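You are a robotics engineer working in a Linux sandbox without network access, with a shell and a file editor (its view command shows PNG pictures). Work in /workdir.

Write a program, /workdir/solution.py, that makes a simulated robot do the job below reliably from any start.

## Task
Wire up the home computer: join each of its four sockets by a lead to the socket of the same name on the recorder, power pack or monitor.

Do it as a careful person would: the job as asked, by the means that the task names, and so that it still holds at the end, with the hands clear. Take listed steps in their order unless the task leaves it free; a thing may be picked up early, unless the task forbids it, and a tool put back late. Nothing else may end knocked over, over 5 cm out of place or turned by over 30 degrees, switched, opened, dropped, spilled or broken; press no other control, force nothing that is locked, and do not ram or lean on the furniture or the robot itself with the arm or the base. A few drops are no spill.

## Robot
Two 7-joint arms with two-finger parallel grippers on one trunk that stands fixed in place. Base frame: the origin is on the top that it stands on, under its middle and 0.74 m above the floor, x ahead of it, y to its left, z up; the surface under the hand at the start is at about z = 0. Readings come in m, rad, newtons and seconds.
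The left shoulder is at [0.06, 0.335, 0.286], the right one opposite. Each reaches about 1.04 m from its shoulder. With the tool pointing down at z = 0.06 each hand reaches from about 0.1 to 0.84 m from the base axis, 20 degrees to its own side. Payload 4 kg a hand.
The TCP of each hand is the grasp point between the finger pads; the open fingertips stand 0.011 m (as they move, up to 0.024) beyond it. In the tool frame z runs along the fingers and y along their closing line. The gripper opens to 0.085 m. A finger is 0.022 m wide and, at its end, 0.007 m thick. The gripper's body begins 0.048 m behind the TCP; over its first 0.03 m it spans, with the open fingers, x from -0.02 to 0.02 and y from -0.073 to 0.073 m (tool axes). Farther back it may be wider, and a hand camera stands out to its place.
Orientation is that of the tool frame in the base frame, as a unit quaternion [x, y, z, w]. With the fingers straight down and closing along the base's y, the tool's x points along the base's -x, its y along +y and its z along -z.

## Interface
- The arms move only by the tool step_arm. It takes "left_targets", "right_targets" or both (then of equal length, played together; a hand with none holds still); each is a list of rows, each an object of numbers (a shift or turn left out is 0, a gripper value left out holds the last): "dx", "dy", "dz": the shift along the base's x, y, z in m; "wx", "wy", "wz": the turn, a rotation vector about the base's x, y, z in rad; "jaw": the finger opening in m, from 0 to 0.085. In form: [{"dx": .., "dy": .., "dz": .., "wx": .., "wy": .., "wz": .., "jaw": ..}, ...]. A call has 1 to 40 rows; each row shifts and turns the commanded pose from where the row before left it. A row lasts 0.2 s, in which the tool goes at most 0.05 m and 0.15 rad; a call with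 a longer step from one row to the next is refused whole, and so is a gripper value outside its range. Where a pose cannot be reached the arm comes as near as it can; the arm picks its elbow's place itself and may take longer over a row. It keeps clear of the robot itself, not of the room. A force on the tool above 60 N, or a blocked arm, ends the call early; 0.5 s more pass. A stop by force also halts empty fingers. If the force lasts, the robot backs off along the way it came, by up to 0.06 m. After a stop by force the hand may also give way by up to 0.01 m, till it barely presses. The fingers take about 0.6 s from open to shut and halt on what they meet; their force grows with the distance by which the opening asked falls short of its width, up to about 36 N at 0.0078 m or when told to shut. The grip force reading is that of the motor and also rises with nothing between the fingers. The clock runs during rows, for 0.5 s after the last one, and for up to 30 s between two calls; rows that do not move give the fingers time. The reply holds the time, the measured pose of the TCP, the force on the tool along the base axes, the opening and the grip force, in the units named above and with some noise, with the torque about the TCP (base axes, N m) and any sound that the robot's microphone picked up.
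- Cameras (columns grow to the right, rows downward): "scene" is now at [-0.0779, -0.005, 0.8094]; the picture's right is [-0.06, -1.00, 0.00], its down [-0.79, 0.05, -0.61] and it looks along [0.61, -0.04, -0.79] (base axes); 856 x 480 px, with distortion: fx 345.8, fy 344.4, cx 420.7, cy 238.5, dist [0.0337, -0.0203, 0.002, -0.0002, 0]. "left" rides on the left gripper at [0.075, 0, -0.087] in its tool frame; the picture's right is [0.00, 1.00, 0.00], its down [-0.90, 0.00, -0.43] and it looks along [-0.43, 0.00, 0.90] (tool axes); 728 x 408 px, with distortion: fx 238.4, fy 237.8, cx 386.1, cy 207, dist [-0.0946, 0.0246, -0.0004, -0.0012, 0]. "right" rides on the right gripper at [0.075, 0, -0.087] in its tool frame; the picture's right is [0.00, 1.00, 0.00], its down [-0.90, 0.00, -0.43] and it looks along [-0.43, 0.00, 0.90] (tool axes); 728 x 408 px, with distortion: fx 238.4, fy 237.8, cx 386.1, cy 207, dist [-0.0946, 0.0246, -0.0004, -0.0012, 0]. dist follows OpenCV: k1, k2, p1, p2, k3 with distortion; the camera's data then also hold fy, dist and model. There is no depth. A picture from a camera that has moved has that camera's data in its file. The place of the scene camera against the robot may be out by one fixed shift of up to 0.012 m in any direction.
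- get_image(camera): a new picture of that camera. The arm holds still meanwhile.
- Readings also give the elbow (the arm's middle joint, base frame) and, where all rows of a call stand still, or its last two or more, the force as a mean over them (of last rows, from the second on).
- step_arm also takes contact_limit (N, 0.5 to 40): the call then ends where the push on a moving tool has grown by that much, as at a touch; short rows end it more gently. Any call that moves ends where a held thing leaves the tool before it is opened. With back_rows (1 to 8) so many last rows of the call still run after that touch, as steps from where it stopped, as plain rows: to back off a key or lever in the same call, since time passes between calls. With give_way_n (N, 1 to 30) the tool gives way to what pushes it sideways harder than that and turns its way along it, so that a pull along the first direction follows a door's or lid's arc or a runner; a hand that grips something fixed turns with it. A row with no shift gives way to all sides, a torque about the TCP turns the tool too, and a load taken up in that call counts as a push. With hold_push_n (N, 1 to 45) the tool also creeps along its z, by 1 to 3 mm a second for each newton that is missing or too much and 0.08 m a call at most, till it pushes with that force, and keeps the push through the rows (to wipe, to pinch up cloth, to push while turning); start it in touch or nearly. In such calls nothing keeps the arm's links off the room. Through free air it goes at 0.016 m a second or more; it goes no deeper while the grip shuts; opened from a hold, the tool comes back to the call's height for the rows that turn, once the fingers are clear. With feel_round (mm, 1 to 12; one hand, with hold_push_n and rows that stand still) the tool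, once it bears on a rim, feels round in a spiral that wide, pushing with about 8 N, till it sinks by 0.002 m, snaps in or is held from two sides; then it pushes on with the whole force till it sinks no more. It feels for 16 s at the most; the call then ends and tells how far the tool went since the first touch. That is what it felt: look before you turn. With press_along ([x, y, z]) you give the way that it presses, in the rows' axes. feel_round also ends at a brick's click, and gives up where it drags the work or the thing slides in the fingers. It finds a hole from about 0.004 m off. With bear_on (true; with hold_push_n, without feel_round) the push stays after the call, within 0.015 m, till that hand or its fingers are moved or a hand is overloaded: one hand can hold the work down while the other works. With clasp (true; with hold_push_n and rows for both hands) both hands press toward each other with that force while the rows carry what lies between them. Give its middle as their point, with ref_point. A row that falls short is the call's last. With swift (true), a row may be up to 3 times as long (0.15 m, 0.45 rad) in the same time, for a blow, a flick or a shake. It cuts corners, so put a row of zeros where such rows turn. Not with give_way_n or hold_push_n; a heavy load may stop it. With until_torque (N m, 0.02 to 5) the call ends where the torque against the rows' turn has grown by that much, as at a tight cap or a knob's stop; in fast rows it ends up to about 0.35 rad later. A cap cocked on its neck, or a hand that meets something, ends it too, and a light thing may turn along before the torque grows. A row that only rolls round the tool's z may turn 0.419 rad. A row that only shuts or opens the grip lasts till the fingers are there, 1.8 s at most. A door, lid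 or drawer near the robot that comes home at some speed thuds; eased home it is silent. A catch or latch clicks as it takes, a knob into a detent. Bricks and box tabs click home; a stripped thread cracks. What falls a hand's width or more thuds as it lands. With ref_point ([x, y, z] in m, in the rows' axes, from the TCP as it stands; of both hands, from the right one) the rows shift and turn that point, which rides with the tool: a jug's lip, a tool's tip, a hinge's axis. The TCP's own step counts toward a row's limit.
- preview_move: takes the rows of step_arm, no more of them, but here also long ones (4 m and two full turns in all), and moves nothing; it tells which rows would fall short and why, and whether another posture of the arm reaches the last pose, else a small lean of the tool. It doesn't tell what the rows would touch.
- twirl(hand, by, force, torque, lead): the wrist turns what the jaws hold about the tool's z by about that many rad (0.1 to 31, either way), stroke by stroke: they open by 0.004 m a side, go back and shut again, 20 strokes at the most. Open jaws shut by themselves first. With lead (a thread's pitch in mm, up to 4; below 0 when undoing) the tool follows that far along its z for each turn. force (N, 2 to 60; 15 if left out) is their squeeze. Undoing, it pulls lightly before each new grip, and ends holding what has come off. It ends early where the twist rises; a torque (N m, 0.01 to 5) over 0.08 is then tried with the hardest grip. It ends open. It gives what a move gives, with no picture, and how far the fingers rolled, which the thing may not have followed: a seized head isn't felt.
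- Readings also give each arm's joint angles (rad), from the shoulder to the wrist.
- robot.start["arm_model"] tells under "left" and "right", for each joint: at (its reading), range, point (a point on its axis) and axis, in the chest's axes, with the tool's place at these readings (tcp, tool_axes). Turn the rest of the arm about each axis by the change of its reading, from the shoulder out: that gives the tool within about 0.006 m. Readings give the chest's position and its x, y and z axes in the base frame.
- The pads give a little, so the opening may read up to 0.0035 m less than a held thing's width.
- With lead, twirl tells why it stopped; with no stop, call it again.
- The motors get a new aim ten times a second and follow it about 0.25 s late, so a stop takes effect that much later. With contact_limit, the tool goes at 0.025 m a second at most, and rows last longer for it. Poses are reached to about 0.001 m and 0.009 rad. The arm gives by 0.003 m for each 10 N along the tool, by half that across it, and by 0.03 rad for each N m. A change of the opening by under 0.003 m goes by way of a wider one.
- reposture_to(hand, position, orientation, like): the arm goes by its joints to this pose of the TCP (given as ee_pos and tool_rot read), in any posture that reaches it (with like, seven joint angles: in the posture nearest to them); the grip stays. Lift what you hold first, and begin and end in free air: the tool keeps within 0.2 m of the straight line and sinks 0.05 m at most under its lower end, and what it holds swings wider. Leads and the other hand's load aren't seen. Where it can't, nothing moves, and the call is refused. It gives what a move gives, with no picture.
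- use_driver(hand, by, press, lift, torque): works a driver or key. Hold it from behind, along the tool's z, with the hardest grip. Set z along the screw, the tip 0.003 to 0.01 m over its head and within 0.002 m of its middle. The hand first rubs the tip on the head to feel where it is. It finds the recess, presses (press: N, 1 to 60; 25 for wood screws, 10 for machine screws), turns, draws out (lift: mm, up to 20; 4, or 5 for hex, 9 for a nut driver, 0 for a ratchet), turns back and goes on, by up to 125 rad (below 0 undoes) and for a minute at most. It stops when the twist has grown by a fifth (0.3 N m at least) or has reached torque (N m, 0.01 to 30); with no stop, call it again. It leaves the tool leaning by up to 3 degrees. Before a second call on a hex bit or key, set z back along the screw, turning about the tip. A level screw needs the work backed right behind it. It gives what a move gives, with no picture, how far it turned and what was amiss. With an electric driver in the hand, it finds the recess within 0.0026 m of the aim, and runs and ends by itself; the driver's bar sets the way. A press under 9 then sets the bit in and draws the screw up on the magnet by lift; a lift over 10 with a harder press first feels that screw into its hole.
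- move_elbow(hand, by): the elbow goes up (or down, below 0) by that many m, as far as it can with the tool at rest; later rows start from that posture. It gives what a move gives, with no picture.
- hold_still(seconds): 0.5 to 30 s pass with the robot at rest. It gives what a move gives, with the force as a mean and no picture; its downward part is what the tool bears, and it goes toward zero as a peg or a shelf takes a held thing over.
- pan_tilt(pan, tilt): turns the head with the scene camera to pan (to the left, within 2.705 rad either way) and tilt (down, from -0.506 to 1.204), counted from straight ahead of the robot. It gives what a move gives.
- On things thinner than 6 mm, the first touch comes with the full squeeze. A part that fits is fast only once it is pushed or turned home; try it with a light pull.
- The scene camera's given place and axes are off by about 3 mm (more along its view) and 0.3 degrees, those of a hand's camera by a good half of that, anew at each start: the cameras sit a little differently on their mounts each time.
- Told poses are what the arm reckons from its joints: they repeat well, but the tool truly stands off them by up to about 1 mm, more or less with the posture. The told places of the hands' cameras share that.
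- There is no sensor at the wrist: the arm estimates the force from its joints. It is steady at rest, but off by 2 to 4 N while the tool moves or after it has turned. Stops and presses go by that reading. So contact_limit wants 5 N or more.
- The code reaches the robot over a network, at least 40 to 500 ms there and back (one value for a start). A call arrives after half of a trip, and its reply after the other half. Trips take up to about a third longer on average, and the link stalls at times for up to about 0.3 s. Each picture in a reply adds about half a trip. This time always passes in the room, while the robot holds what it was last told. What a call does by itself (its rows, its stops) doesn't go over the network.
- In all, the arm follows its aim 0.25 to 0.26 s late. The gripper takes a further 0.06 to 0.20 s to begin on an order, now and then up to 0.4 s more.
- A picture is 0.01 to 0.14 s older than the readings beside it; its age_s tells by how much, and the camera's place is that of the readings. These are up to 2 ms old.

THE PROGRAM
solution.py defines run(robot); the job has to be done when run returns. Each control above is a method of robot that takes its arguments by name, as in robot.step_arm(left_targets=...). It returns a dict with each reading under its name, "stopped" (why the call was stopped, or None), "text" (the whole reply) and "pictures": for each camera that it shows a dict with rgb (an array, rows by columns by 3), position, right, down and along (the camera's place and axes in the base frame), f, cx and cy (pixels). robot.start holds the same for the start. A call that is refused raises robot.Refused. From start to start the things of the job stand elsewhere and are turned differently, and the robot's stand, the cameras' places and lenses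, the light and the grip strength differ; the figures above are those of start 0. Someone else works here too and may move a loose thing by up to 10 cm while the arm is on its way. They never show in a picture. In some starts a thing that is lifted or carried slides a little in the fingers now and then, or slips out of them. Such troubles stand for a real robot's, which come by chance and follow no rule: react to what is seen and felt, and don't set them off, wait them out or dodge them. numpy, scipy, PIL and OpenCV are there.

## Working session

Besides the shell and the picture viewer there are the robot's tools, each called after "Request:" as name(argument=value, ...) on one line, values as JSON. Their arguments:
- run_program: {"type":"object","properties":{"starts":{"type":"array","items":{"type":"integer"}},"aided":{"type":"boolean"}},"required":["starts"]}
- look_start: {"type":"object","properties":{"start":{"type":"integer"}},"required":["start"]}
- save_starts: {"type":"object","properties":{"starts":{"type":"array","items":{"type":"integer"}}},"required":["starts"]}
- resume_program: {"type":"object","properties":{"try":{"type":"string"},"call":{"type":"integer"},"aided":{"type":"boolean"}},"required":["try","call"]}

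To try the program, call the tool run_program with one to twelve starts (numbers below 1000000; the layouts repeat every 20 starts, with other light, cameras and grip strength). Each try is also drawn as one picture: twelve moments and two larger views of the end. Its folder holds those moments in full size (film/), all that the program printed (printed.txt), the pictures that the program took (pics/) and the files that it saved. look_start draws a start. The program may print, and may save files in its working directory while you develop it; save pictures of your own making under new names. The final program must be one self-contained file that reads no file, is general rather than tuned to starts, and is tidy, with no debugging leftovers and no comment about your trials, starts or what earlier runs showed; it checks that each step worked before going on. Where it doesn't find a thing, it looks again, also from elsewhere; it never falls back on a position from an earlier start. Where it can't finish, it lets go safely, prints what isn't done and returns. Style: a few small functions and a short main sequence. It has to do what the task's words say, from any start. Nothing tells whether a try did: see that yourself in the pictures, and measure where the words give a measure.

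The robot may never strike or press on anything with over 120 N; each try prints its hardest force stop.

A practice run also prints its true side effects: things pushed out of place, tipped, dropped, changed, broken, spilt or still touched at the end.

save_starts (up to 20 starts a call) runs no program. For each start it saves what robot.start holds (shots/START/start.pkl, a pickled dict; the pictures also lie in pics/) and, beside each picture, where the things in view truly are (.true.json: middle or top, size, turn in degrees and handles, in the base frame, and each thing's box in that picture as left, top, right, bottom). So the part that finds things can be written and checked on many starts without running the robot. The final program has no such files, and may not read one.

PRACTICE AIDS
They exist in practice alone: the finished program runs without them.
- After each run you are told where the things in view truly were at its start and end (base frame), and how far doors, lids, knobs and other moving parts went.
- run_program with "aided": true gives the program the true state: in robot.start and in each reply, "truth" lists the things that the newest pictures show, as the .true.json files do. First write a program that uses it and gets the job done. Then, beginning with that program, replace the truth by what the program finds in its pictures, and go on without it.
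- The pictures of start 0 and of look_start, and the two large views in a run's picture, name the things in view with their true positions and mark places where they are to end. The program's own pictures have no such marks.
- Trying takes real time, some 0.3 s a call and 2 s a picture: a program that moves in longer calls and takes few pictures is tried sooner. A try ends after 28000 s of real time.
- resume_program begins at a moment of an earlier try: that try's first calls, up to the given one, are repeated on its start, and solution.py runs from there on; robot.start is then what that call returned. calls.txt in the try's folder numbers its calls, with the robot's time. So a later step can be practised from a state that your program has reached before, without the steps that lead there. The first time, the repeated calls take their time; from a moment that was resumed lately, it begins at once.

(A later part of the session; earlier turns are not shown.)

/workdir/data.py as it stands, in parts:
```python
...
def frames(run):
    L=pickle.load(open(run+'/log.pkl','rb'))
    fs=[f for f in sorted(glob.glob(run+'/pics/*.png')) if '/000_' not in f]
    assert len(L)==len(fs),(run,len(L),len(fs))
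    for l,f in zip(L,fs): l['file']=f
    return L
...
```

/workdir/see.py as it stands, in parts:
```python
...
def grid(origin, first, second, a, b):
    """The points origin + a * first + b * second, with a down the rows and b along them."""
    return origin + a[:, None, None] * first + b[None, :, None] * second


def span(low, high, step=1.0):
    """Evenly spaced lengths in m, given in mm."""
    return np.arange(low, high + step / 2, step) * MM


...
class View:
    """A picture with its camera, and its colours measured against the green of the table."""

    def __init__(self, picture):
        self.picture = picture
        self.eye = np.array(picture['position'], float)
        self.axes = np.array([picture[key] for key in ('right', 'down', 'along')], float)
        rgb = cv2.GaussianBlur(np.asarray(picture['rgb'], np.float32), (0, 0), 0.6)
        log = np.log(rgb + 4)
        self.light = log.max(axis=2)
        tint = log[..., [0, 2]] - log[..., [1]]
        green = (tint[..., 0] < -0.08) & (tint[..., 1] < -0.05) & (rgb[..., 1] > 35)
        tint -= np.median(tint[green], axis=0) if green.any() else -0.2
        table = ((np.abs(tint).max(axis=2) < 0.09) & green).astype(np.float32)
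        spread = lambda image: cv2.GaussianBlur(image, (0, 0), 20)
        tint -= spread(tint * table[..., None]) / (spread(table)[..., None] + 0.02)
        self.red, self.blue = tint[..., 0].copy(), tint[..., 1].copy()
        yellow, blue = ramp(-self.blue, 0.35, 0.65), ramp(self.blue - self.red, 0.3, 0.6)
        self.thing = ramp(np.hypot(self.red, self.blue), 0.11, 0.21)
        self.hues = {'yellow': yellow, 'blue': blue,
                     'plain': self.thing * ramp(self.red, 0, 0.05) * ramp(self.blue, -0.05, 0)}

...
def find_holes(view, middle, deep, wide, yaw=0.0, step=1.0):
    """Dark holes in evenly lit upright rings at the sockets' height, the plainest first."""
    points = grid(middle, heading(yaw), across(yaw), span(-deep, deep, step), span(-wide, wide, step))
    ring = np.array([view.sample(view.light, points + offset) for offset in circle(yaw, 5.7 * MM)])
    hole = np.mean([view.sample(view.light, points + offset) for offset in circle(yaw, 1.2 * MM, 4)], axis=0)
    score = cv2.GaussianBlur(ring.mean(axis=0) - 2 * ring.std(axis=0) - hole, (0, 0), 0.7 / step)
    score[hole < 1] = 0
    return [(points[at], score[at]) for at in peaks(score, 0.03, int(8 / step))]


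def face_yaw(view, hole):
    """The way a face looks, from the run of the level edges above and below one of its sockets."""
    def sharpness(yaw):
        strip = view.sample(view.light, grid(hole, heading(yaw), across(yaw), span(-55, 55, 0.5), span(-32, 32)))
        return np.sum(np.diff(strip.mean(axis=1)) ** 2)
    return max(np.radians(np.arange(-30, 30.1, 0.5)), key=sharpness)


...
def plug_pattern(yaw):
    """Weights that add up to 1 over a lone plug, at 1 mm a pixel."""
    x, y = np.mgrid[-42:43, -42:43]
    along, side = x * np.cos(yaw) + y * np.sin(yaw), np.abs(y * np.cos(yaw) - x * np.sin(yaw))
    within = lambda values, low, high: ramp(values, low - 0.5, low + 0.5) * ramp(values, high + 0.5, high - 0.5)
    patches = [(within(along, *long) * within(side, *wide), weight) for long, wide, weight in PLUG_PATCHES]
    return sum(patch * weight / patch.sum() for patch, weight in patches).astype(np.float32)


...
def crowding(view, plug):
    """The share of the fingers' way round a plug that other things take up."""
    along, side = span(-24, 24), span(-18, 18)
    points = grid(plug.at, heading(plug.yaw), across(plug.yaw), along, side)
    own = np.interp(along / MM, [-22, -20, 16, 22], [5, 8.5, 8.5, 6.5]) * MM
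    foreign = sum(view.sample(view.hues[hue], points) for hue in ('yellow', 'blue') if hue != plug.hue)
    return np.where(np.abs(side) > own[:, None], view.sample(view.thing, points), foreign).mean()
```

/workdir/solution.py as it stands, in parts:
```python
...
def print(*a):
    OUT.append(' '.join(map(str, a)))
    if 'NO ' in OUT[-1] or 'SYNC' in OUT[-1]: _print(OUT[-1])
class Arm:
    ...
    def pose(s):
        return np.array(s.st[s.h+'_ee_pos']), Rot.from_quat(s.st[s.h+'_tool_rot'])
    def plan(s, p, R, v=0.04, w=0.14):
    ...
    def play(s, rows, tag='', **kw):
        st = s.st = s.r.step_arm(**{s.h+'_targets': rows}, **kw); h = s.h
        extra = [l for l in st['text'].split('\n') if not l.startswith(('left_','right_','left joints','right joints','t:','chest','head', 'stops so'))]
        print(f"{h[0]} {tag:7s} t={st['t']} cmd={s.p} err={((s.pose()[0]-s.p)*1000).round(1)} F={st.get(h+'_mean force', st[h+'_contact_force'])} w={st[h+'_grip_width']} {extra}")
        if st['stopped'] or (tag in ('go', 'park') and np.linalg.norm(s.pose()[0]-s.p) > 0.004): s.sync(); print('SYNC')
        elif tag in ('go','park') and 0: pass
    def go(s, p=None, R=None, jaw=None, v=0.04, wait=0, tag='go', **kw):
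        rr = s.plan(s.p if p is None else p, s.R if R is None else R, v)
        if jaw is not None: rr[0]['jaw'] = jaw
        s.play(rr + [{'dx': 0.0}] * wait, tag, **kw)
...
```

```bash
cd /workdir; cat > main.py <<'EOF'
"""Wires up the home computer: each lead joins the two sockets of one name.

The hand cameras find the sockets by their holes and printed names, and the plugs by colour and shape.
One plug at a time is gripped from above, lined up with its hole, pushed in till it snaps, and tried with a pull.
"""
from collections import namedtuple
from dataclasses import dataclass

import cv2
import numpy as np
from scipy.spatial.transform import Rotation

MM = 0.001
UP = np.array([0.0, 0.0, 1.0])
SOCKET_Z = 0.032    # the height of the sockets over the table
PLUG_Z = 0.006      # the height of a lying plug's axis
CARRY_Z = 0.074     # the height of a plug on its way, clear of the devices and of the other leads
GRIP_DEPTH = 0.020  # how far beyond the TCP the fingers hold a plug
NOSE = 0.017        # how far the body of a held plug reaches ahead of the TCP
NARROW, HALF_OPEN, OPEN = 0.022, 0.05, 0.085
POSTURE = [0.0, 0.5, 0.0, 1.4, 0.0, 1.3, 0.0]  # elbow up, every joint far from its ends
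ROUNDS = 30

# For each name: the hue of its lead, the length of the pin and the width of the print in mm.
# The plain leads are white (EAR, the long one) and grey (MIC).
Lead = namedtuple('Lead', 'hue pin print_width')
LEADS = {'MIC': Lead('plain', 0.014, 23), 'EAR': Lead('plain', 0.014, 26),
         'POWER': Lead('blue', 0.010, 43), 'VIDEO': Lead('yellow', 0.010, 38)}

# A plug from above, as patches (from and to along it, from and to at either side, in mm) with their weights:
# the body and the cable are there, and nothing lies beside them or ahead of them.
PLUG_PATCHES = [((-16, 13), (2.5, 6), 0.7), ((16, 40), (0, 2), 0.3), ((-16, 13), (7, 11), -0.45),
                ((20, 40), (4.5, 8), -0.25), ((-26, -18), (3, 7), -0.25), ((-42, -34), (0, 4), -0.15)]


@dataclass(eq=False)
class Socket:
    name: str
    at: np.ndarray
    yaw: float = 0.0  # the way its face looks
    filled: bool = False


@dataclass(eq=False)
class Plug:
    hue: str
    at: np.ndarray  # the middle of its body
    yaw: float      # the way from its pin to its cable
    fit: float
    view: 'View'
    name: str = ''


class Setback(Exception):
    """A step has not worked."""


# ---------------------------------------------------------------- geometry

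def heading(yaw):
    return np.array([np.cos(yaw), np.sin(yaw), 0.0])


def across(yaw):
    return heading(yaw + np.pi / 2)


def facing(yaw, lean=0.0, roll=0.0):
    """Fingers down, closing across the yaw, with the camera on the yaw's side looking back."""
    return Rotation.from_euler('ZYX', [yaw, lean, np.pi + roll])


def raised(point, z):
    return np.array([point[0], point[1], z])


def apart(a, b):
    return np.linalg.norm(a[:2] - b[:2])


def span(low, high, step=1.0):
    """Evenly spaced lengths in m, given in mm."""
    return np.arange(low, high + step / 2, step) * MM


def grid(origin, first, second, a, b):
    """The points origin + a * first + b * second, with a down the rows and b along them."""
    return origin + a[:, None, None] * first + b[None, :, None] * second


def level_grid(origin, yaw, a, b):
    return grid(origin, heading(yaw), across(yaw), a, b)


def ramp(values, low, high):
    return np.clip((values - low) / (high - low), 0, 1)


# ---------------------------------------------------------------- seeing

class View:
    """A picture with its camera, and its colours measured against the green of the table."""

    def __init__(self, picture):
        self.picture = picture
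        self.eye = np.array(picture['position'], float)
        self.axes = np.array([picture[key] for key in ('right', 'down', 'along')], float)
        rgb = cv2.GaussianBlur(np.asarray(picture['rgb'], np.float32), (0, 0), 0.6)
        log = np.log(rgb + 4)
        self.light = log.max(axis=2)
        tint = log[..., [0, 2]] - log[..., [1]]
        green = (tint[..., 0] < -0.08) & (tint[..., 1] < -0.05) & (rgb[..., 1] > 35)
        tint -= np.median(tint[green], axis=0) if green.any() else -0.2
        table = np.float32((np.abs(tint).max(axis=2) < 0.09) & green)
        drift = cv2.GaussianBlur(np.dstack([tint * table[..., None], table]), (0, 0), 20)
        red, blue = cv2.split(tint - drift[..., :2] / (drift[..., 2:] + 0.02))
        self.warmth = red - blue
        self.thing = ramp(np.hypot(red, blue), 0.11, 0.21)
        self.hues = {'yellow': ramp(-blue, 0.35, 0.65), 'blue': ramp(blue - red, 0.3, 0.6),
                     'plain': self.thing * ramp(red, 0, 0.05) * ramp(blue, -0.05, 0)}

    def pixels(self, points):
        local = (points - self.eye) @ self.axes.T
        x, y = (local[..., i] / np.maximum(local[..., 2], MM) for i in (0, 1))
        k1, k2, p1, p2, k3 = self.picture['dist']
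        r2 = x * x + y * y
        gain = 1 + r2 * (k1 + r2 * (k2 + r2 * k3))
        u = self.picture['f'] * (x * gain + 2 * p1 * x * y + p2 * (r2 + 2 * x * x)) + self.picture['cx']
        v = self.picture['fy'] * (y * gain + 2 * p2 * x * y + p1 * (r2 + 2 * y * y)) + self.picture['cy']
        return np.float32(np.clip([u, v], -10, 5000))

    def sample(self, image, points, unseen=0.0):
        """What one of this view's images holds where a grid of points is seen."""
        return cv2.remap(image, *self.pixels(points), cv2.INTER_LINEAR, borderValue=unseen)


def peaks(score, floor, reach):
    """The rows and columns of the local maxima over a floor, the best first."""
    top = (score >= cv2.dilate(score, np.ones((2 * reach + 1,) * 2, np.uint8))) & (score > floor)
    return sorted(map(tuple, np.argwhere(top)), key=lambda at: -score[at])


def find_holes(view, middle, deep, wide, step):
    """Dark holes in evenly lit upright rings at the sockets' height, the plainest first."""
    points = level_grid(raised(middle, SOCKET_Z), 0, span(-deep, deep, step), span(-wide, wide, step))

    def circle(radius, count):
        turns = np.arange(count) * 2 * np.pi / count
        return np.array([view.sample(view.light, points + radius * np.array([0, np.cos(turn), np.sin(turn)]))
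                         for turn in turns])
    ring, hole = circle(5.7 * MM, 8), circle(1.2 * MM, 4).mean(axis=0)
    score = cv2.GaussianBlur(ring.mean(axis=0) - 2 * ring.std(axis=0) - hole, (0, 0), 0.7 / step) * (hole > 1)
    return [points[at] for at in peaks(score, 0.18, int(8 / step))]


def lettering(name):
    """How a name is printed, at 0.5 mm a pixel."""
    ink, width = np.zeros((60, 300), np.uint8), LEADS[name].print_width
    cv2.putText(ink, name, (5, 50), cv2.FONT_HERSHEY_SIMPLEX, 2, 255, 6)
    x, y, w, h = cv2.boundingRect(ink)
    ink = cv2.resize(np.float32(ink[y:y + h, x:x + w]), (2 * width, 18), interpolation=cv2.INTER_AREA)
    return cv2.GaussianBlur(np.pad(ink, ((3, 3), (49 - width, 49 - width))), (0, 0), 2)


def read_name(view, hole, yaw):
    """The name printed over a hole, dark or light, or None."""
    seen = view.sample(view.light, grid(hole, -UP, across(yaw), span(-24, -7, 0.5), span(-27, 27, 0.5)))
    fit, name = max((np.abs(cv2.matchTemplate(seen, lettering(name), cv2.TM_CCOEFF_NORMED)).max(), name)
                    for name in LEADS)
    return name if fit > 0.68 else None


def find_sockets(view, middle, deep, wide, yaw=0.0):
    """The open sockets round a place."""
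    named = [Socket(read_name(view, hole, yaw), hole, yaw) for hole in find_holes(view, middle, deep, wide, 1.0)]
    return [socket for socket in named if socket.name]


def face_yaw(view, hole):
    """The way a face looks, from the run of the level edges above and below one of its sockets."""
    def sharpness(yaw):
        strip = view.sample(view.light, level_grid(hole, yaw, span(-55, 55, 0.5), span(-32, 32)))
        return np.sum(np.diff(strip.mean(axis=1)) ** 2)
    return max(np.radians(np.arange(-25, 25.1, 0.5)), key=sharpness)


def shows_plugged(view, socket):
    """Whether the tail of a plug stands out from a socket, at the socket's height."""
    tail = view.sample(view.hues[LEADS[socket.name].hue], level_grid(socket.at, socket.yaw, span(30, 48), span(-15, 15)))
    return tail.max(axis=1).mean() > 0.7


def plug_pattern(yaw):
    """Weights that add up to 1 over a lone plug, at 1 mm a pixel."""
    def within(values, low, high):
        return ramp(values, low - 0.5, low + 0.5) * ramp(values, high + 0.5, high - 0.5)
    x, y = np.mgrid[-42:43, -42:43]
    along, side = x * np.cos(yaw) + y * np.sin(yaw), np.abs(y * np.cos(yaw) - x * np.sin(yaw))
    patches = [(within(along, *long) * within(side, *wide), weight) for long, wide, weight in PLUG_PATCHES]
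    return np.float32(sum(patch * weight / patch.sum() for patch, weight in patches))


def find_plugs(view, hue, middle, deep, wide, yaws):
    """What looks like a lying plug of one hue round a place, the best fit first."""
    points = level_grid(raised(middle, PLUG_Z), 0, span(-deep - 42, deep + 42), span(-wide - 42, wide + 42))
    mask = view.sample(view.hues[hue], points)
    if hue == 'plain':
        disc = cv2.getStructuringElement(cv2.MORPH_ELLIPSE, (31, 31))
        broad = cv2.morphologyEx(view.sample(view.thing, points, unseen=1.0), cv2.MORPH_OPEN, disc)
        mask = mask - cv2.dilate(broad, np.ones((5, 5), np.uint8))
    mask = np.maximum(mask, 0.5 * view.sample(view.hues['yellow'] + view.hues['blue'], points))
    fits = np.array([cv2.matchTemplate(mask, plug_pattern(yaw), cv2.TM_CCORR) for yaw in yaws])
    return [Plug(hue, points[row + 42, column + 42], yaws[fits[:, row, column].argmax()], fits[:, row, column].max(), view)
            for row, column in peaks(fits.max(axis=0), 0.45, 6)]


def paleness(plug):
    """About 0.2 for a white plug and 0.05 for a grey one: white is warmer, and brighter against the table."""
    view = plug.view
    body = level_grid(plug.at, plug.yaw, span(-10, 10), span(-2, 2))
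    around = level_grid(plug.at, plug.yaw, span(-20, 20, 2), span(-24, 24, 2))
    table = np.average(view.sample(view.light, around), weights=1.001 - view.sample(view.thing, around))
    return np.median(view.sample(view.warmth, body)) + 0.2 * (np.median(view.sample(view.light, body)) - table)


def crowding(plug):
    """The share of the fingers' way round a plug that other things take up."""
    view, along, side = plug.view, span(-18, 22), span(-20, 20)
    points = level_grid(plug.at, plug.yaw, along, side)
    beside = np.abs(side) > np.interp(along, [16 * MM, 22 * MM], [8.5 * MM, 6.5 * MM])[:, None]
    on_top = sum(view.sample(view.hues[hue], points) for hue in ('yellow', 'blue') if hue != plug.hue)
    return np.where(beside, view.sample(view.thing, points), on_top).mean()


def edge_roll(plug):
    """How far the hand has to lean to keep within the table's sides while it grips a plug."""
    sides = span(-90, 90)
    band = plug.view.sample(plug.view.thing, level_grid(plug.at, 0, span(0, 60), sides), unseen=1.0)
    table = sides[band.mean(axis=0) < 0.6]
    if not table.size:
        return 0.0
    return float(np.clip((ramp(table[-1], 0.042, 0) - ramp(-table[0], 0.042, 0)) * 0.45, -0.35, 0.35))


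def held_sideways(view, hue, middle, yaw):
    """How far to the side of a place the picture shows the plug in the fingers."""
    sides = span(-10, 10, 0.1)
    tail = view.sample(view.hues[hue], level_grid(middle, yaw, span(16, 27), sides))
    if tail.max(axis=1).mean() < 0.7:
        raise Setback('the plug is not seen in the fingers')
    fits = cv2.GaussianBlur(tail - 0.5, (0, 0), sigmaX=25, sigmaY=1)
    return np.median(sides[fits.argmax(axis=1)])


# ---------------------------------------------------------------- moving

class Arm:
    """One arm with its latest readings and the sounds heard in its moves."""

    def __init__(self, robot, side):
        self.robot, self.side, self.sign = robot, side, 1 if side == 'left' else -1
        self.reply, self.heard = robot.start, ''

    @property
    def at(self):
        return np.array(self.reply[self.side + '_ee_pos'], float)

    @property
    def turn(self):
        return Rotation.from_quat(self.reply[self.side + '_tool_rot'])

    @property
    def width(self):
        return self.reply[self.side + '_grip_width']

    def look(self):
        return View(self.robot.get_image(camera=self.side)['pictures'][self.side])

    def play(self, rows):
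        for first in range(0, len(rows), 40):
            self.reply = self.robot.step_arm(**{self.side + '_targets': rows[first:first + 40]})
            self.heard += ' '.join(line for line in self.reply['text'].splitlines() if 'heard' in line)
            if self.reply['stopped']:
                raise Setback(f"the {self.side} arm was stopped: {self.reply['stopped']}")

    def shift(self, by, step=0.04):
        self.play(straight(by, np.zeros(3), step))

    def set_jaw(self, jaw):
        self.play([{'jaw': jaw}])

    def travel(self, *poses, step=0.04, jaw=None, within=0.008):
        """Goes through the poses in straight lines, and checks that it has got to the last."""
        rows, (place, turn) = [], (self.at, self.turn)
        for next_place, next_turn in poses:
            rows += straight(next_place - place, (next_turn * turn.inv()).as_rotvec(), step)
            place, turn = next_place, next_turn
        if jaw is not None:
            rows[0]['jaw'] = jaw
        self.play(rows + [{'dx': 0.0}])
        if np.linalg.norm(self.at - place) > within:
            raise Setback(f'the {self.side} hand has not got where it was sent')

    def in_reach(self, place, turn):
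        """The nearest pose toward the shoulder that the arm takes without stretching."""
        shoulder = np.array([0.06, 0.335 * self.sign, 0.286])
        wrist = place - 0.31 * turn.apply(UP) - shoulder
        return place - raised(wrist, 0) * max(0, 1 - np.sqrt(0.71 ** 2 - wrist[2] ** 2) / np.hypot(*wrist[:2])), turn

    def park(self):
        self.travel((np.array([0.5, 0.33 * self.sign, 0.28]), facing(0)))

    def straighten_up(self):
        """Rises into free air and takes the working posture."""
        self.shift(UP * (0.36 - self.at[2]))
        self.reply = self.robot.reposture_to(hand=self.side, position=[0.5, 0.3 * self.sign, 0.36],
                                             orientation=facing(0).as_quat().tolist(), like=POSTURE)


def straight(shift, turn, step):
    """The rows of a straight move."""
    count = int(max(1, np.ceil(np.linalg.norm(shift) / step), np.ceil(np.linalg.norm(turn) / 0.14)))
    row = dict(zip(('dx', 'dy', 'dz', 'wx', 'wy', 'wz'), (np.r_[shift, turn] / count).tolist()))
    return [dict(row) for _ in range(count)]


def nearer_arm(arms, *places):
    """The arm for work at these places, once the other one is out of its way."""
    arm, idle = arms if np.mean([place[1] for place in places]) > -0.02 else arms[::-1]
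    if idle.at[2] < 0.25:
        idle.park()
    return arm


# ---------------------------------------------------------------- looking round

def survey(arms, known):
    """The open sockets that the hands find along the devices, with those known to be filled."""
    filled, found = [socket for socket in known if socket.filled], []
    for x, y in [(0.54, y) for y in (0.25, 0.05, -0.12, -0.30)] + [(0.58, y) for y in (-0.36, -0.2, 0.12, 0.33)]:
        place = np.array([x, y, 0.14])
        arm = nearer_arm(arms, place)
        arm.travel((raised(place, 0.2), facing(0, 0.3)), arm.in_reach(place, facing(0, 0.6)), jaw=OPEN)
        for socket in find_sockets(arm.look(), place - heading(0) * 0.11, 130, 180):
            if all(apart(socket.at, other.at) > 0.025 for other in found):
                found.append(socket)
                filled = [other for other in filled if other.name != socket.name or apart(socket.at, other.at) > 0.05]
        if len(found + filled) >= 2 * len(LEADS) and (not filled or y == -0.30):
            break
    return [socket for name in LEADS for socket in [s for s in found + filled if s.name == name][:2]]


def inspect(arm, socket):
    """Looks at a socket from close by, and brings its place and its state up to date."""
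    for aside in (0, 0.03, -0.03):
        place = raised(socket.at + 0.06 * heading(socket.yaw) + aside * across(socket.yaw), 0.10)
        arm.travel((place, facing(socket.yaw, 0.2)), jaw=OPEN)
        view = arm.look()
        seen = [other for other in find_sockets(view, socket.at, 50, 45, socket.yaw) if other.name == socket.name]
        if seen:
            socket.at, socket.yaw, socket.filled = seen[0].at, face_yaw(view, seen[0].at), False
            return
        if socket.filled and shows_plugged(view, socket):
            return
    socket.filled = False
    raise Setback(f'the {socket.name} socket is not where it was')


def lies_free(plug, sockets):
    """Whether a plug lies behind the devices, and is not one that stands in a socket."""
    nearest = min(sockets, key=lambda socket: abs(socket.at[1] - plug.at[1]))
    out, aside = ((plug.at - nearest.at) @ way(nearest.yaw) for way in (heading, across))
    return out > (0.035 if nearest.filled and abs(aside) < 0.03 else 0.012 if abs(aside) < 0.04 else -0.03)


def loose_plugs(arms, sockets, mistaken, aside):
    """The plugs on the table, named after their leads, as both hands see them from above."""
    seen, wanted = [], [socket.name for socket in sockets if not socket.filled]
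    row = sorted(sockets, key=lambda socket: -socket.at[1])
    halves = row[:len(row) // 2], row[len(row) // 2:]
    places = [np.median([socket.at for socket in half], axis=0) + [0.16, aside, 0] for half in halves]
    for arm, place in sorted(zip(arms, places), key=lambda pair: pair[0].at[2]):
        arm.travel((raised(arm.at, max(arm.at[2], 0.15)), arm.turn), arm.in_reach(raised(place, 0.22), facing(0, 0.1)), jaw=OPEN)
        view = arm.look()
        for hue in {LEADS[name].hue for name in wanted}:
            seen += find_plugs(view, hue, place, 160, 260, np.radians(np.arange(-110, 111, 10)))
    plugs = []
    for plug in sorted(seen, key=lambda plug: 0.4 * abs(plug.at[1] - plug.view.eye[1]) - plug.fit):
        alike = [other.at for other in plugs + mistaken if other.hue == plug.hue]
        room = sum(LEADS[name].hue == plug.hue for name in wanted) - sum(other.hue == plug.hue for other in plugs)
        if room and lies_free(plug, sockets) and all(apart(plug.at, other) > 0.012 for other in alike):
            plugs.append(plug)
    name_plugs(plugs, wanted)
    return plugs


def name_plugs(plugs, wanted):
    """Gives each plug its lead's name. Where all plain ones are seen, the palest are the white ones."""
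    plain = sorted((plug for plug in plugs if plug.hue == 'plain'), key=paleness)
    names = ['MIC'] * wanted.count('MIC') + ['EAR'] * wanted.count('EAR')
    if len(plain) < len(names) or any(plug.fit < 0.62 for plug in plain):
        names = ['EAR' if paleness(plug) > 0.09 else 'MIC' for plug in plain]
    for plug in plugs:
        plug.name = names[plain.index(plug)] if plug in plain else 'POWER' if plug.hue == 'blue' else 'VIDEO'


# ---------------------------------------------------------------- planning

def in_lane(places, socket):
    """How much (0 to 1) places lie under the cable that a plug in this socket holds up."""
    out, aside = ((places - socket.at) @ way(socket.yaw) for way in (heading, across))
    return ramp(np.abs(aside), 0.036, 0.022) * ramp(out, 0.17, 0.13)


def pairings(plugs, sockets):
    """Each loose plug with its socket: the left end of a lead goes to the left socket."""
    for name in LEADS:
        ends = sorted((plug for plug in plugs if plug.name == name), key=lambda plug: plug.at[1])
        free = sorted((s for s in sockets if s.name == name and not s.filled), key=lambda s: s.at[1])
        if len(ends) == len(free):
            yield from zip(ends, free)
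        elif free:
            yield from ((plug, min(free, key=lambda s: apart(s.at, plug.at))) for plug in ends)


def next_job(plugs, sockets, tries):
    """The plug to take next, and its socket, or None where it is only to be laid out of another's way."""
    def blockers(plug, socket):
        return [other for other in plugs if other is not plug and in_lane(other.at, socket) > 0.4]

    def cost(pair):
        plug, socket = pair
        buries = sum(in_lane(other.at, socket) for other in plugs if other is not plug)
        return (12 * crowding(plug) + buries + 4 * max(0, 0.7 - plug.fit) + 0.3 * tries[plug.name]
                - 3 * abs(edge_roll(plug)) - abs(plug.at[1] - np.mean([s.at[1] for s in sockets])))
    pairs = list(pairings(plugs, sockets))
    if not pairs:
        raise Setback('no plug is seen for the open sockets')
    plug, socket = min(pairs, key=cost)
    in_the_way = [other for other in blockers(plug, socket) if tries[other.name] < 2 and crowding(other) < 0.1]
    return (in_the_way[0], None) if in_the_way else (plug, socket)


def free_spot(plug, sockets):
    """A bare place near a plug, out from under the cables of the other sockets."""
    along, side = span(-110, 110, 2), span(-130, 130, 2)
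    points = level_grid(plug.at, 0, along, side)
    behind, beside = ((points - plug.at) @ way(plug.yaw) for way in (heading, across))
    own = (behind > -0.036) & (behind < 0.07) & (np.abs(beside) < 0.01)
    clutter = plug.view.sample(plug.view.thing, points, unseen=1.0) * ~own
    cost = 6 * cv2.blur(clutter, (25, 35)) + 2 * cv2.blur(clutter, (51, 45))
    for socket in sockets:
        own_lane = socket.name == plug.name and not socket.filled
        near_face = ramp((points - socket.at) @ heading(socket.yaw), 0.055, 0.04) * (np.abs(points[..., 1] - socket.at[1]) < 0.07)
        cost = cost + 2 * near_face + (0 if own_lane else in_lane(points, socket))
    way = np.hypot(1.5 * along[:, None], side[None, :])
    cost = cost + 5 * way + 9 * ((way < 0.02) | (way > 0.085))
    return points[np.unravel_index(cost.argmin(), cost.shape)]


# ---------------------------------------------------------------- handling

def holding_at(place, yaw, roll=0.0, above=0.0):
    """The pose in which the fingers hold a plug whose middle is at a place, or stand that far above it."""
    turn = facing(yaw, 0, roll)
    return place + MM * heading(yaw) - (GRIP_DEPTH + 0.006 * abs(roll) + above) * turn.apply(UP), turn


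def hover(arm, plug, roll):
    """Goes over a plug and finds it again from there, or gives None."""
    arm.travel((raised(arm.at, max(arm.at[2], 0.11)), arm.turn), holding_at(plug.at, plug.yaw, roll, 0.06), jaw=HALF_OPEN)
    yaws = plug.yaw + np.radians(np.arange(-30, 31, 2))
    for close in find_plugs(arm.look(), plug.hue, plug.at, 16, 16, yaws)[:1]:
        other_lead = {'EAR': paleness(close) < 0.115, 'MIC': paleness(close) > 0.17}.get(plug.name)
        if close.fit > 0.6 and not other_lead:
            close.name = plug.name
            return close
    return None


def grip(arm, plug, roll):
    """Comes down with a narrow jaw and shuts it. Tells whether the fingers hold the plug alone."""
    arm.travel(holding_at(plug.at, plug.yaw, roll, 0.05), jaw=NARROW)
    place, turn = holding_at(plug.at, plug.yaw, roll)
    arm.travel((place, turn), step=0.008)
    arm.set_jaw(0.0)
    if arm.width < 0.009:
        raise Setback(f'the fingers have missed the {plug.name} plug')
    return arm.width < 0.0126 and arm.at[2] - place[2] < 2.5 * MM


def let_go(arm):
    arm.set_jaw(max(NARROW, arm.width + 0.008))
    arm.shift(-0.06 * arm.turn.apply(UP), 0.015)


def lay_aside(arm, spot, yaw):
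    """Draws the plug in the fingers to a spot, just off the table, and lets it go."""
    lift = 0.008 * UP
    place, turn = holding_at(spot, yaw)
    arm.travel((arm.at + lift, arm.turn), (place + lift, turn), (place + MM * UP, turn), step=0.008)
    let_go(arm)


def carry(arm, place, turn):
    """Takes the plug in the fingers up, over and down to a pose; a lead that catches holds the hand back."""
    top = CARRY_Z + GRIP_DEPTH
    arm.travel((raised(arm.at, top), arm.turn), step=0.015, within=0.005)
    arm.travel((raised(place, top), turn), step=0.02, within=0.005)
    arm.travel((place, turn), step=0.012, within=0.005)
    if arm.width < 0.009:
        raise Setback('the plug has slipped out of the fingers')


def line_up(arm, socket, depth):
    """Brings the pin right before the hole, as the camera sees both through the gap between the fingers."""
    lead, normal, side = LEADS[socket.name], heading(socket.yaw), across(socket.yaw)
    for _ in range(3):
        view, middle = arm.look(), arm.at - depth * UP
        holes = find_holes(view, socket.at, 14, 9, 0.25)
        if not holes:
            raise Setback(f'the {socket.name} hole is not seen before the plug')
        off = (holes[0] - middle) @ side - held_sideways(view, lead.hue, middle, socket.yaw)
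        correction = off * side + (SOCKET_Z - middle[2]) * UP
        if abs(off) < 3 * MM:
            arm.shift(correction - ((middle - holes[0]) @ normal - NOSE - lead.pin - 0.006) * normal, 0.006)
            return
        arm.shift(correction)
    raise Setback(f'the plug does not line up with the {socket.name} hole')


def push_home(arm, socket):
    """Feels the pin into the hole, pushes briskly till it snaps, and tries it with a light pull."""
    normal = heading(socket.yaw)
    aim = arm.at @ normal

    def drive(to, step):
        nonlocal aim
        arm.shift((to - aim) * normal, step)
        aim = to
        return arm.at @ normal
    for _ in range(12):
        if drive(aim - 2.5 * MM, 1.3 * MM) - aim > 2.2 * MM:
            break
    for _ in range(4):
        arm.heard = ''
        pushed = drive(arm.at @ normal - 14 * MM, 0.02)
        eased = drive(pushed, 0.004)
        holds = drive(pushed + 3 * MM, 1.5 * MM) - eased < 1.7 * MM
        drive(pushed, 0.004)
        if holds and 'snap' in arm.heard:
            return
        if not holds:
            break
    arm.shift(0.035 * normal, 0.005)
    raise Setback(f'the plug has not gone home in the {socket.name} socket')


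def plug_in(arm, socket, roll):
    """Takes the plug in the fingers to its socket, or back to where it lay."""
    pick_up = arm.at, arm.turn
    depth = (arm.at[2] - PLUG_Z) / np.cos(roll)
    ahead = NOSE + LEADS[socket.name].pin + 0.022
    try:
        carry(arm, socket.at + ahead * heading(socket.yaw) + depth * UP, facing(socket.yaw))
        line_up(arm, socket, depth)
        push_home(arm, socket)
    except Setback:
        if arm.width > 0.009:
            carry(arm, pick_up[0] + 2 * MM * UP, pick_up[1])
        raise
    let_go(arm)
    socket.filled = True
    inspect(arm, socket)


def work(arms, sockets, tries, mistaken, aside):
    """Looks over the table and puts in one plug, or lays one where the fingers can get at it."""
    plug, socket = next_job(loose_plugs(arms, sockets, mistaken, aside), sockets, tries)
    arm = nearer_arm(arms, plug.at, (socket or plug).at)
    if socket:
        inspect(arm, socket)
    tries[plug.name] += 1
    roll = edge_roll(plug)
    close = hover(arm, plug, roll)
    if not close:
        mistaken.append(plug)
        return
    mistaken.clear()
    alone = grip(arm, close, roll)
    if socket and alone and (crowding(close) < 0.03 or tries[plug.name] > 2):
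        plug_in(arm, socket, roll)
        tries[plug.name] = 0
    else:
        lay_aside(arm, free_spot(plug, sockets), np.clip(close.yaw, -0.4, 0.4))
    if 'pop' in arm.heard:
        raise Setback('a plug was heard coming out')


def recover(arms):
    """Frees the hands and brings them up into the working posture."""
    for arm in arms:
        arm.heard = ''
        if arm.at[2] < 0.1:
            let_go(arm)
        arm.straighten_up()


def wired(sockets):
    return len(sockets) == 2 * len(LEADS) and all(socket.filled for socket in sockets)


def run(robot):
    arms = [Arm(robot, 'left'), Arm(robot, 'right')]
    sockets, mistaken, tries, setbacks, afresh = [], [], dict.fromkeys(LEADS, 0), 0, True
    for _ in range(ROUNDS):
        try:
            if afresh:
                recover(arms)
                sockets, afresh = survey(arms, sockets), False
            if len(sockets) < 2 * len(LEADS) and all(socket.filled for socket in sockets):
                raise Setback('not all sockets are seen')
            if not wired(sockets):
                work(arms, sockets, tries, mistaken, (0, 0.06, -0.06)[setbacks % 3])
            if wired(sockets):
                for socket in sorted(sockets, key=lambda socket: socket.at[1]):
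                    inspect(nearer_arm(arms, socket.at), socket)
            if wired(sockets):
                break
        except (Setback, robot.Refused) as why:
            print(f'Looking again: {why}.')
            setbacks, afresh = setbacks + 1, True
    recover(arms)
    open_names = [name for name in LEADS if sum(s.filled for s in sockets if s.name == name) < 2]
    print('Not joined: ' + ', '.join(open_names) if open_names else 'All four leads are plugged in.')
EOF
cat > shim.py <<'EOF'


# ======== development logging only ========
import pickle, traceback, sys as _sys
_run = run
_L = []
def _note(*a): _L.append(' '.join(str(x) for x in a))
np.set_printoptions(precision=4, suppress=True, linewidth=200)
class _Proxy:
    def __init__(s, r): s.r, s.start, s.Refused, s.n, s.frames = r, r.start, r.Refused, 0, []
    def __getattr__(s, name):
        def call(**kw):
            f = _sys._getframe(1); chain = []
            while f and f.f_code.co_name != 'run':
                if f.f_code.co_name not in ('play', 'wrapped', 'drive', 'look'): chain.append(f.f_code.co_name)
                f = f.f_back
            who = '/'.join(chain[:2][::-1])
            try: st = getattr(s.r, name)(**kw)
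            except s.r.Refused as e: _note('REFUSED', name, e); raise
            s.n += 1
            if name == 'get_image':
                s.frames.append(dict(n=s.n, tag=who, hand=kw['camera'], truth=st.get('truth'))); _note(f"{s.n:3d} picture {kw['camera']} {who}", [l for l in st['text'].split('\n') if 'heard' in l] or '')
                return st
            h = kw.get('hand') or ('left' if 'left_targets' in kw else 'right')
            rows = kw.get(h + '_targets', []); d = np.array([sum(r.get(k, 0) for r in rows) for k in ('dx', 'dy', 'dz')])
            last = s.__dict__.get('last', s.start); got = np.array(st[h + '_ee_pos']) - last[h + '_ee_pos']; s.last = st
            extra = [l for l in st['text'].split('\n') if not l.startswith(('left_', 'right_', 'left joints', 'right joints', 't:', 'chest', 'head', 'stops so'))]
            _note(f"{s.n:3d} {h[0]} {who:22s} t={st['t']} at={np.array(st[h+'_ee_pos'])} cmd={(d*1000).round(1)} short={((d-got)*1000).round(1)} F={st[h+'_contact_force']} w={st[h+'_grip_width']}", extra or '', st['stopped'] or '', st[h + '_joint angles'] if name != 'step_arm' else '')
            return st
        return call
def _show(v):
    if isinstance(v, Plug): return f"Plug({v.name or v.hue} {v.at[:2]} yaw={np.degrees(v.yaw):.0f} fit={v.fit:.2f} crowd={crowding(v):.3f}" + (f" pale={paleness(v):.3f})" if v.hue == 'plain' else ')')
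    if isinstance(v, Socket): return f"Socket({v.name} {v.at[:2]} {np.degrees(v.yaw):.1f} {'F' if v.filled else 'open'})"
    if isinstance(v, (list, tuple)): return '[' + ', '.join(map(_show, v)) + ']'
    return str(v)
def _wrap(name, arg=None):
    fn = globals()[name]
    def wrapped(*a, **k):
        try: out = fn(*a, **k)
        except Setback as e: _note('SETBACK in', name, e); raise
        _note('##', name, _show(out if arg is None else a[arg])); return out
    globals()[name] = wrapped
for _n in ('survey', 'loose_plugs', 'next_job', 'hover', 'grip', 'free_spot', 'held_sideways'): _wrap(_n)
for _n in ('inspect', 'push_home'): _wrap(_n, 1)
def run(robot):
    p = _Proxy(robot)
    try: _run(p)
    except Exception: _note(traceback.format_exc()); raise
    finally:
        open('out.txt', 'w').write('\n'.join(_L)); pickle.dump(p.frames, open('log.pkl', 'wb'))
EOF
cat main.py shim.py > solution.py; python -c "import solution"
```

```text
(no output)
```

Request:
run_program(starts=[13], aided=true)

```text
start 13: the program ran to its end; ended at 378 s after 313 calls; force stops 0; side effects: none; picture: runs/008_start13/film.png
truly, at the start (base frame, m): white lead middle [0.615, -0.24, 0.003]; white plug middle [0.491, -0.124, 0.006], turned 89.0 degrees; white plug middle [0.488, -0.363, 0.006], turned 94.0 degrees; grey lead middle [0.618, -0.26, 0.003]; grey plug middle [0.535, -0.184, 0.006], turned 83.0 degrees; grey plug middle [0.519, -0.313, 0.006], turned 84.0 degrees; blue lead middle [0.617, 0.134, 0.002]; blue plug middle [0.485, 0.043, 0.006], turned 73.0 degrees; blue plug middle [0.556, 0.282, 0.006], turned 73.0 degrees; yellow lead middle [0.648, 0.15, 0.0]; yellow plug middle [0.485, -0.024, 0.006], turned 81.0 degrees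; yellow plug middle [0.546, 0.366, 0.006], turned 81.0 degrees; power pack middle [0.356, 0.169, 0.031], turned 92.0 degrees; test monitor middle [0.307, 0.341, 0.095], turned 83.0 degrees; power resistor middle [0.448, -0.515, 0.115], turned 98.0 degrees; home computer middle [0.31, -0.044, 0.032], turned 88.0 degrees
truly, at the end (base frame, m): white lead middle [0.544, -0.21, 0.012]; white plug middle [0.422, -0.088, 0.032], turned 91.0 degrees; white plug middle [0.419, -0.327, 0.032], turned 90.0 degrees; grey lead middle [0.512, -0.208, 0.018]; grey plug middle [0.422, -0.148, 0.032], turned 91.0 degrees; grey plug middle [0.419, -0.267, 0.032], turned 90.0 degrees; blue lead middle [0.56, 0.082, 0.014]; blue plug middle [0.422, 0.002, 0.032], turned 90.0 degrees; blue plug middle [0.481, 0.175, 0.032], turned 92.0 degrees; yellow lead middle [0.581, 0.168, 0.01]; yellow plug middle [0.422, 0.061, 0.032], turned 88.0 degrees; yellow plug middle [0.433, 0.324, 0.032], turned 82.0 degrees; power resistor middle [0.448, -0.515, 0.115], turned 98.0 degrees; test monitor middle [0.307, 0.341, 0.095], turned 83.0 degrees; fuse middle [0.45, -0.585, 0.113], turned -175.0 degrees; power pack middle [0.354, 0.169, 0.031], turned 93.0 degrees
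All four leads are plugged in.
```

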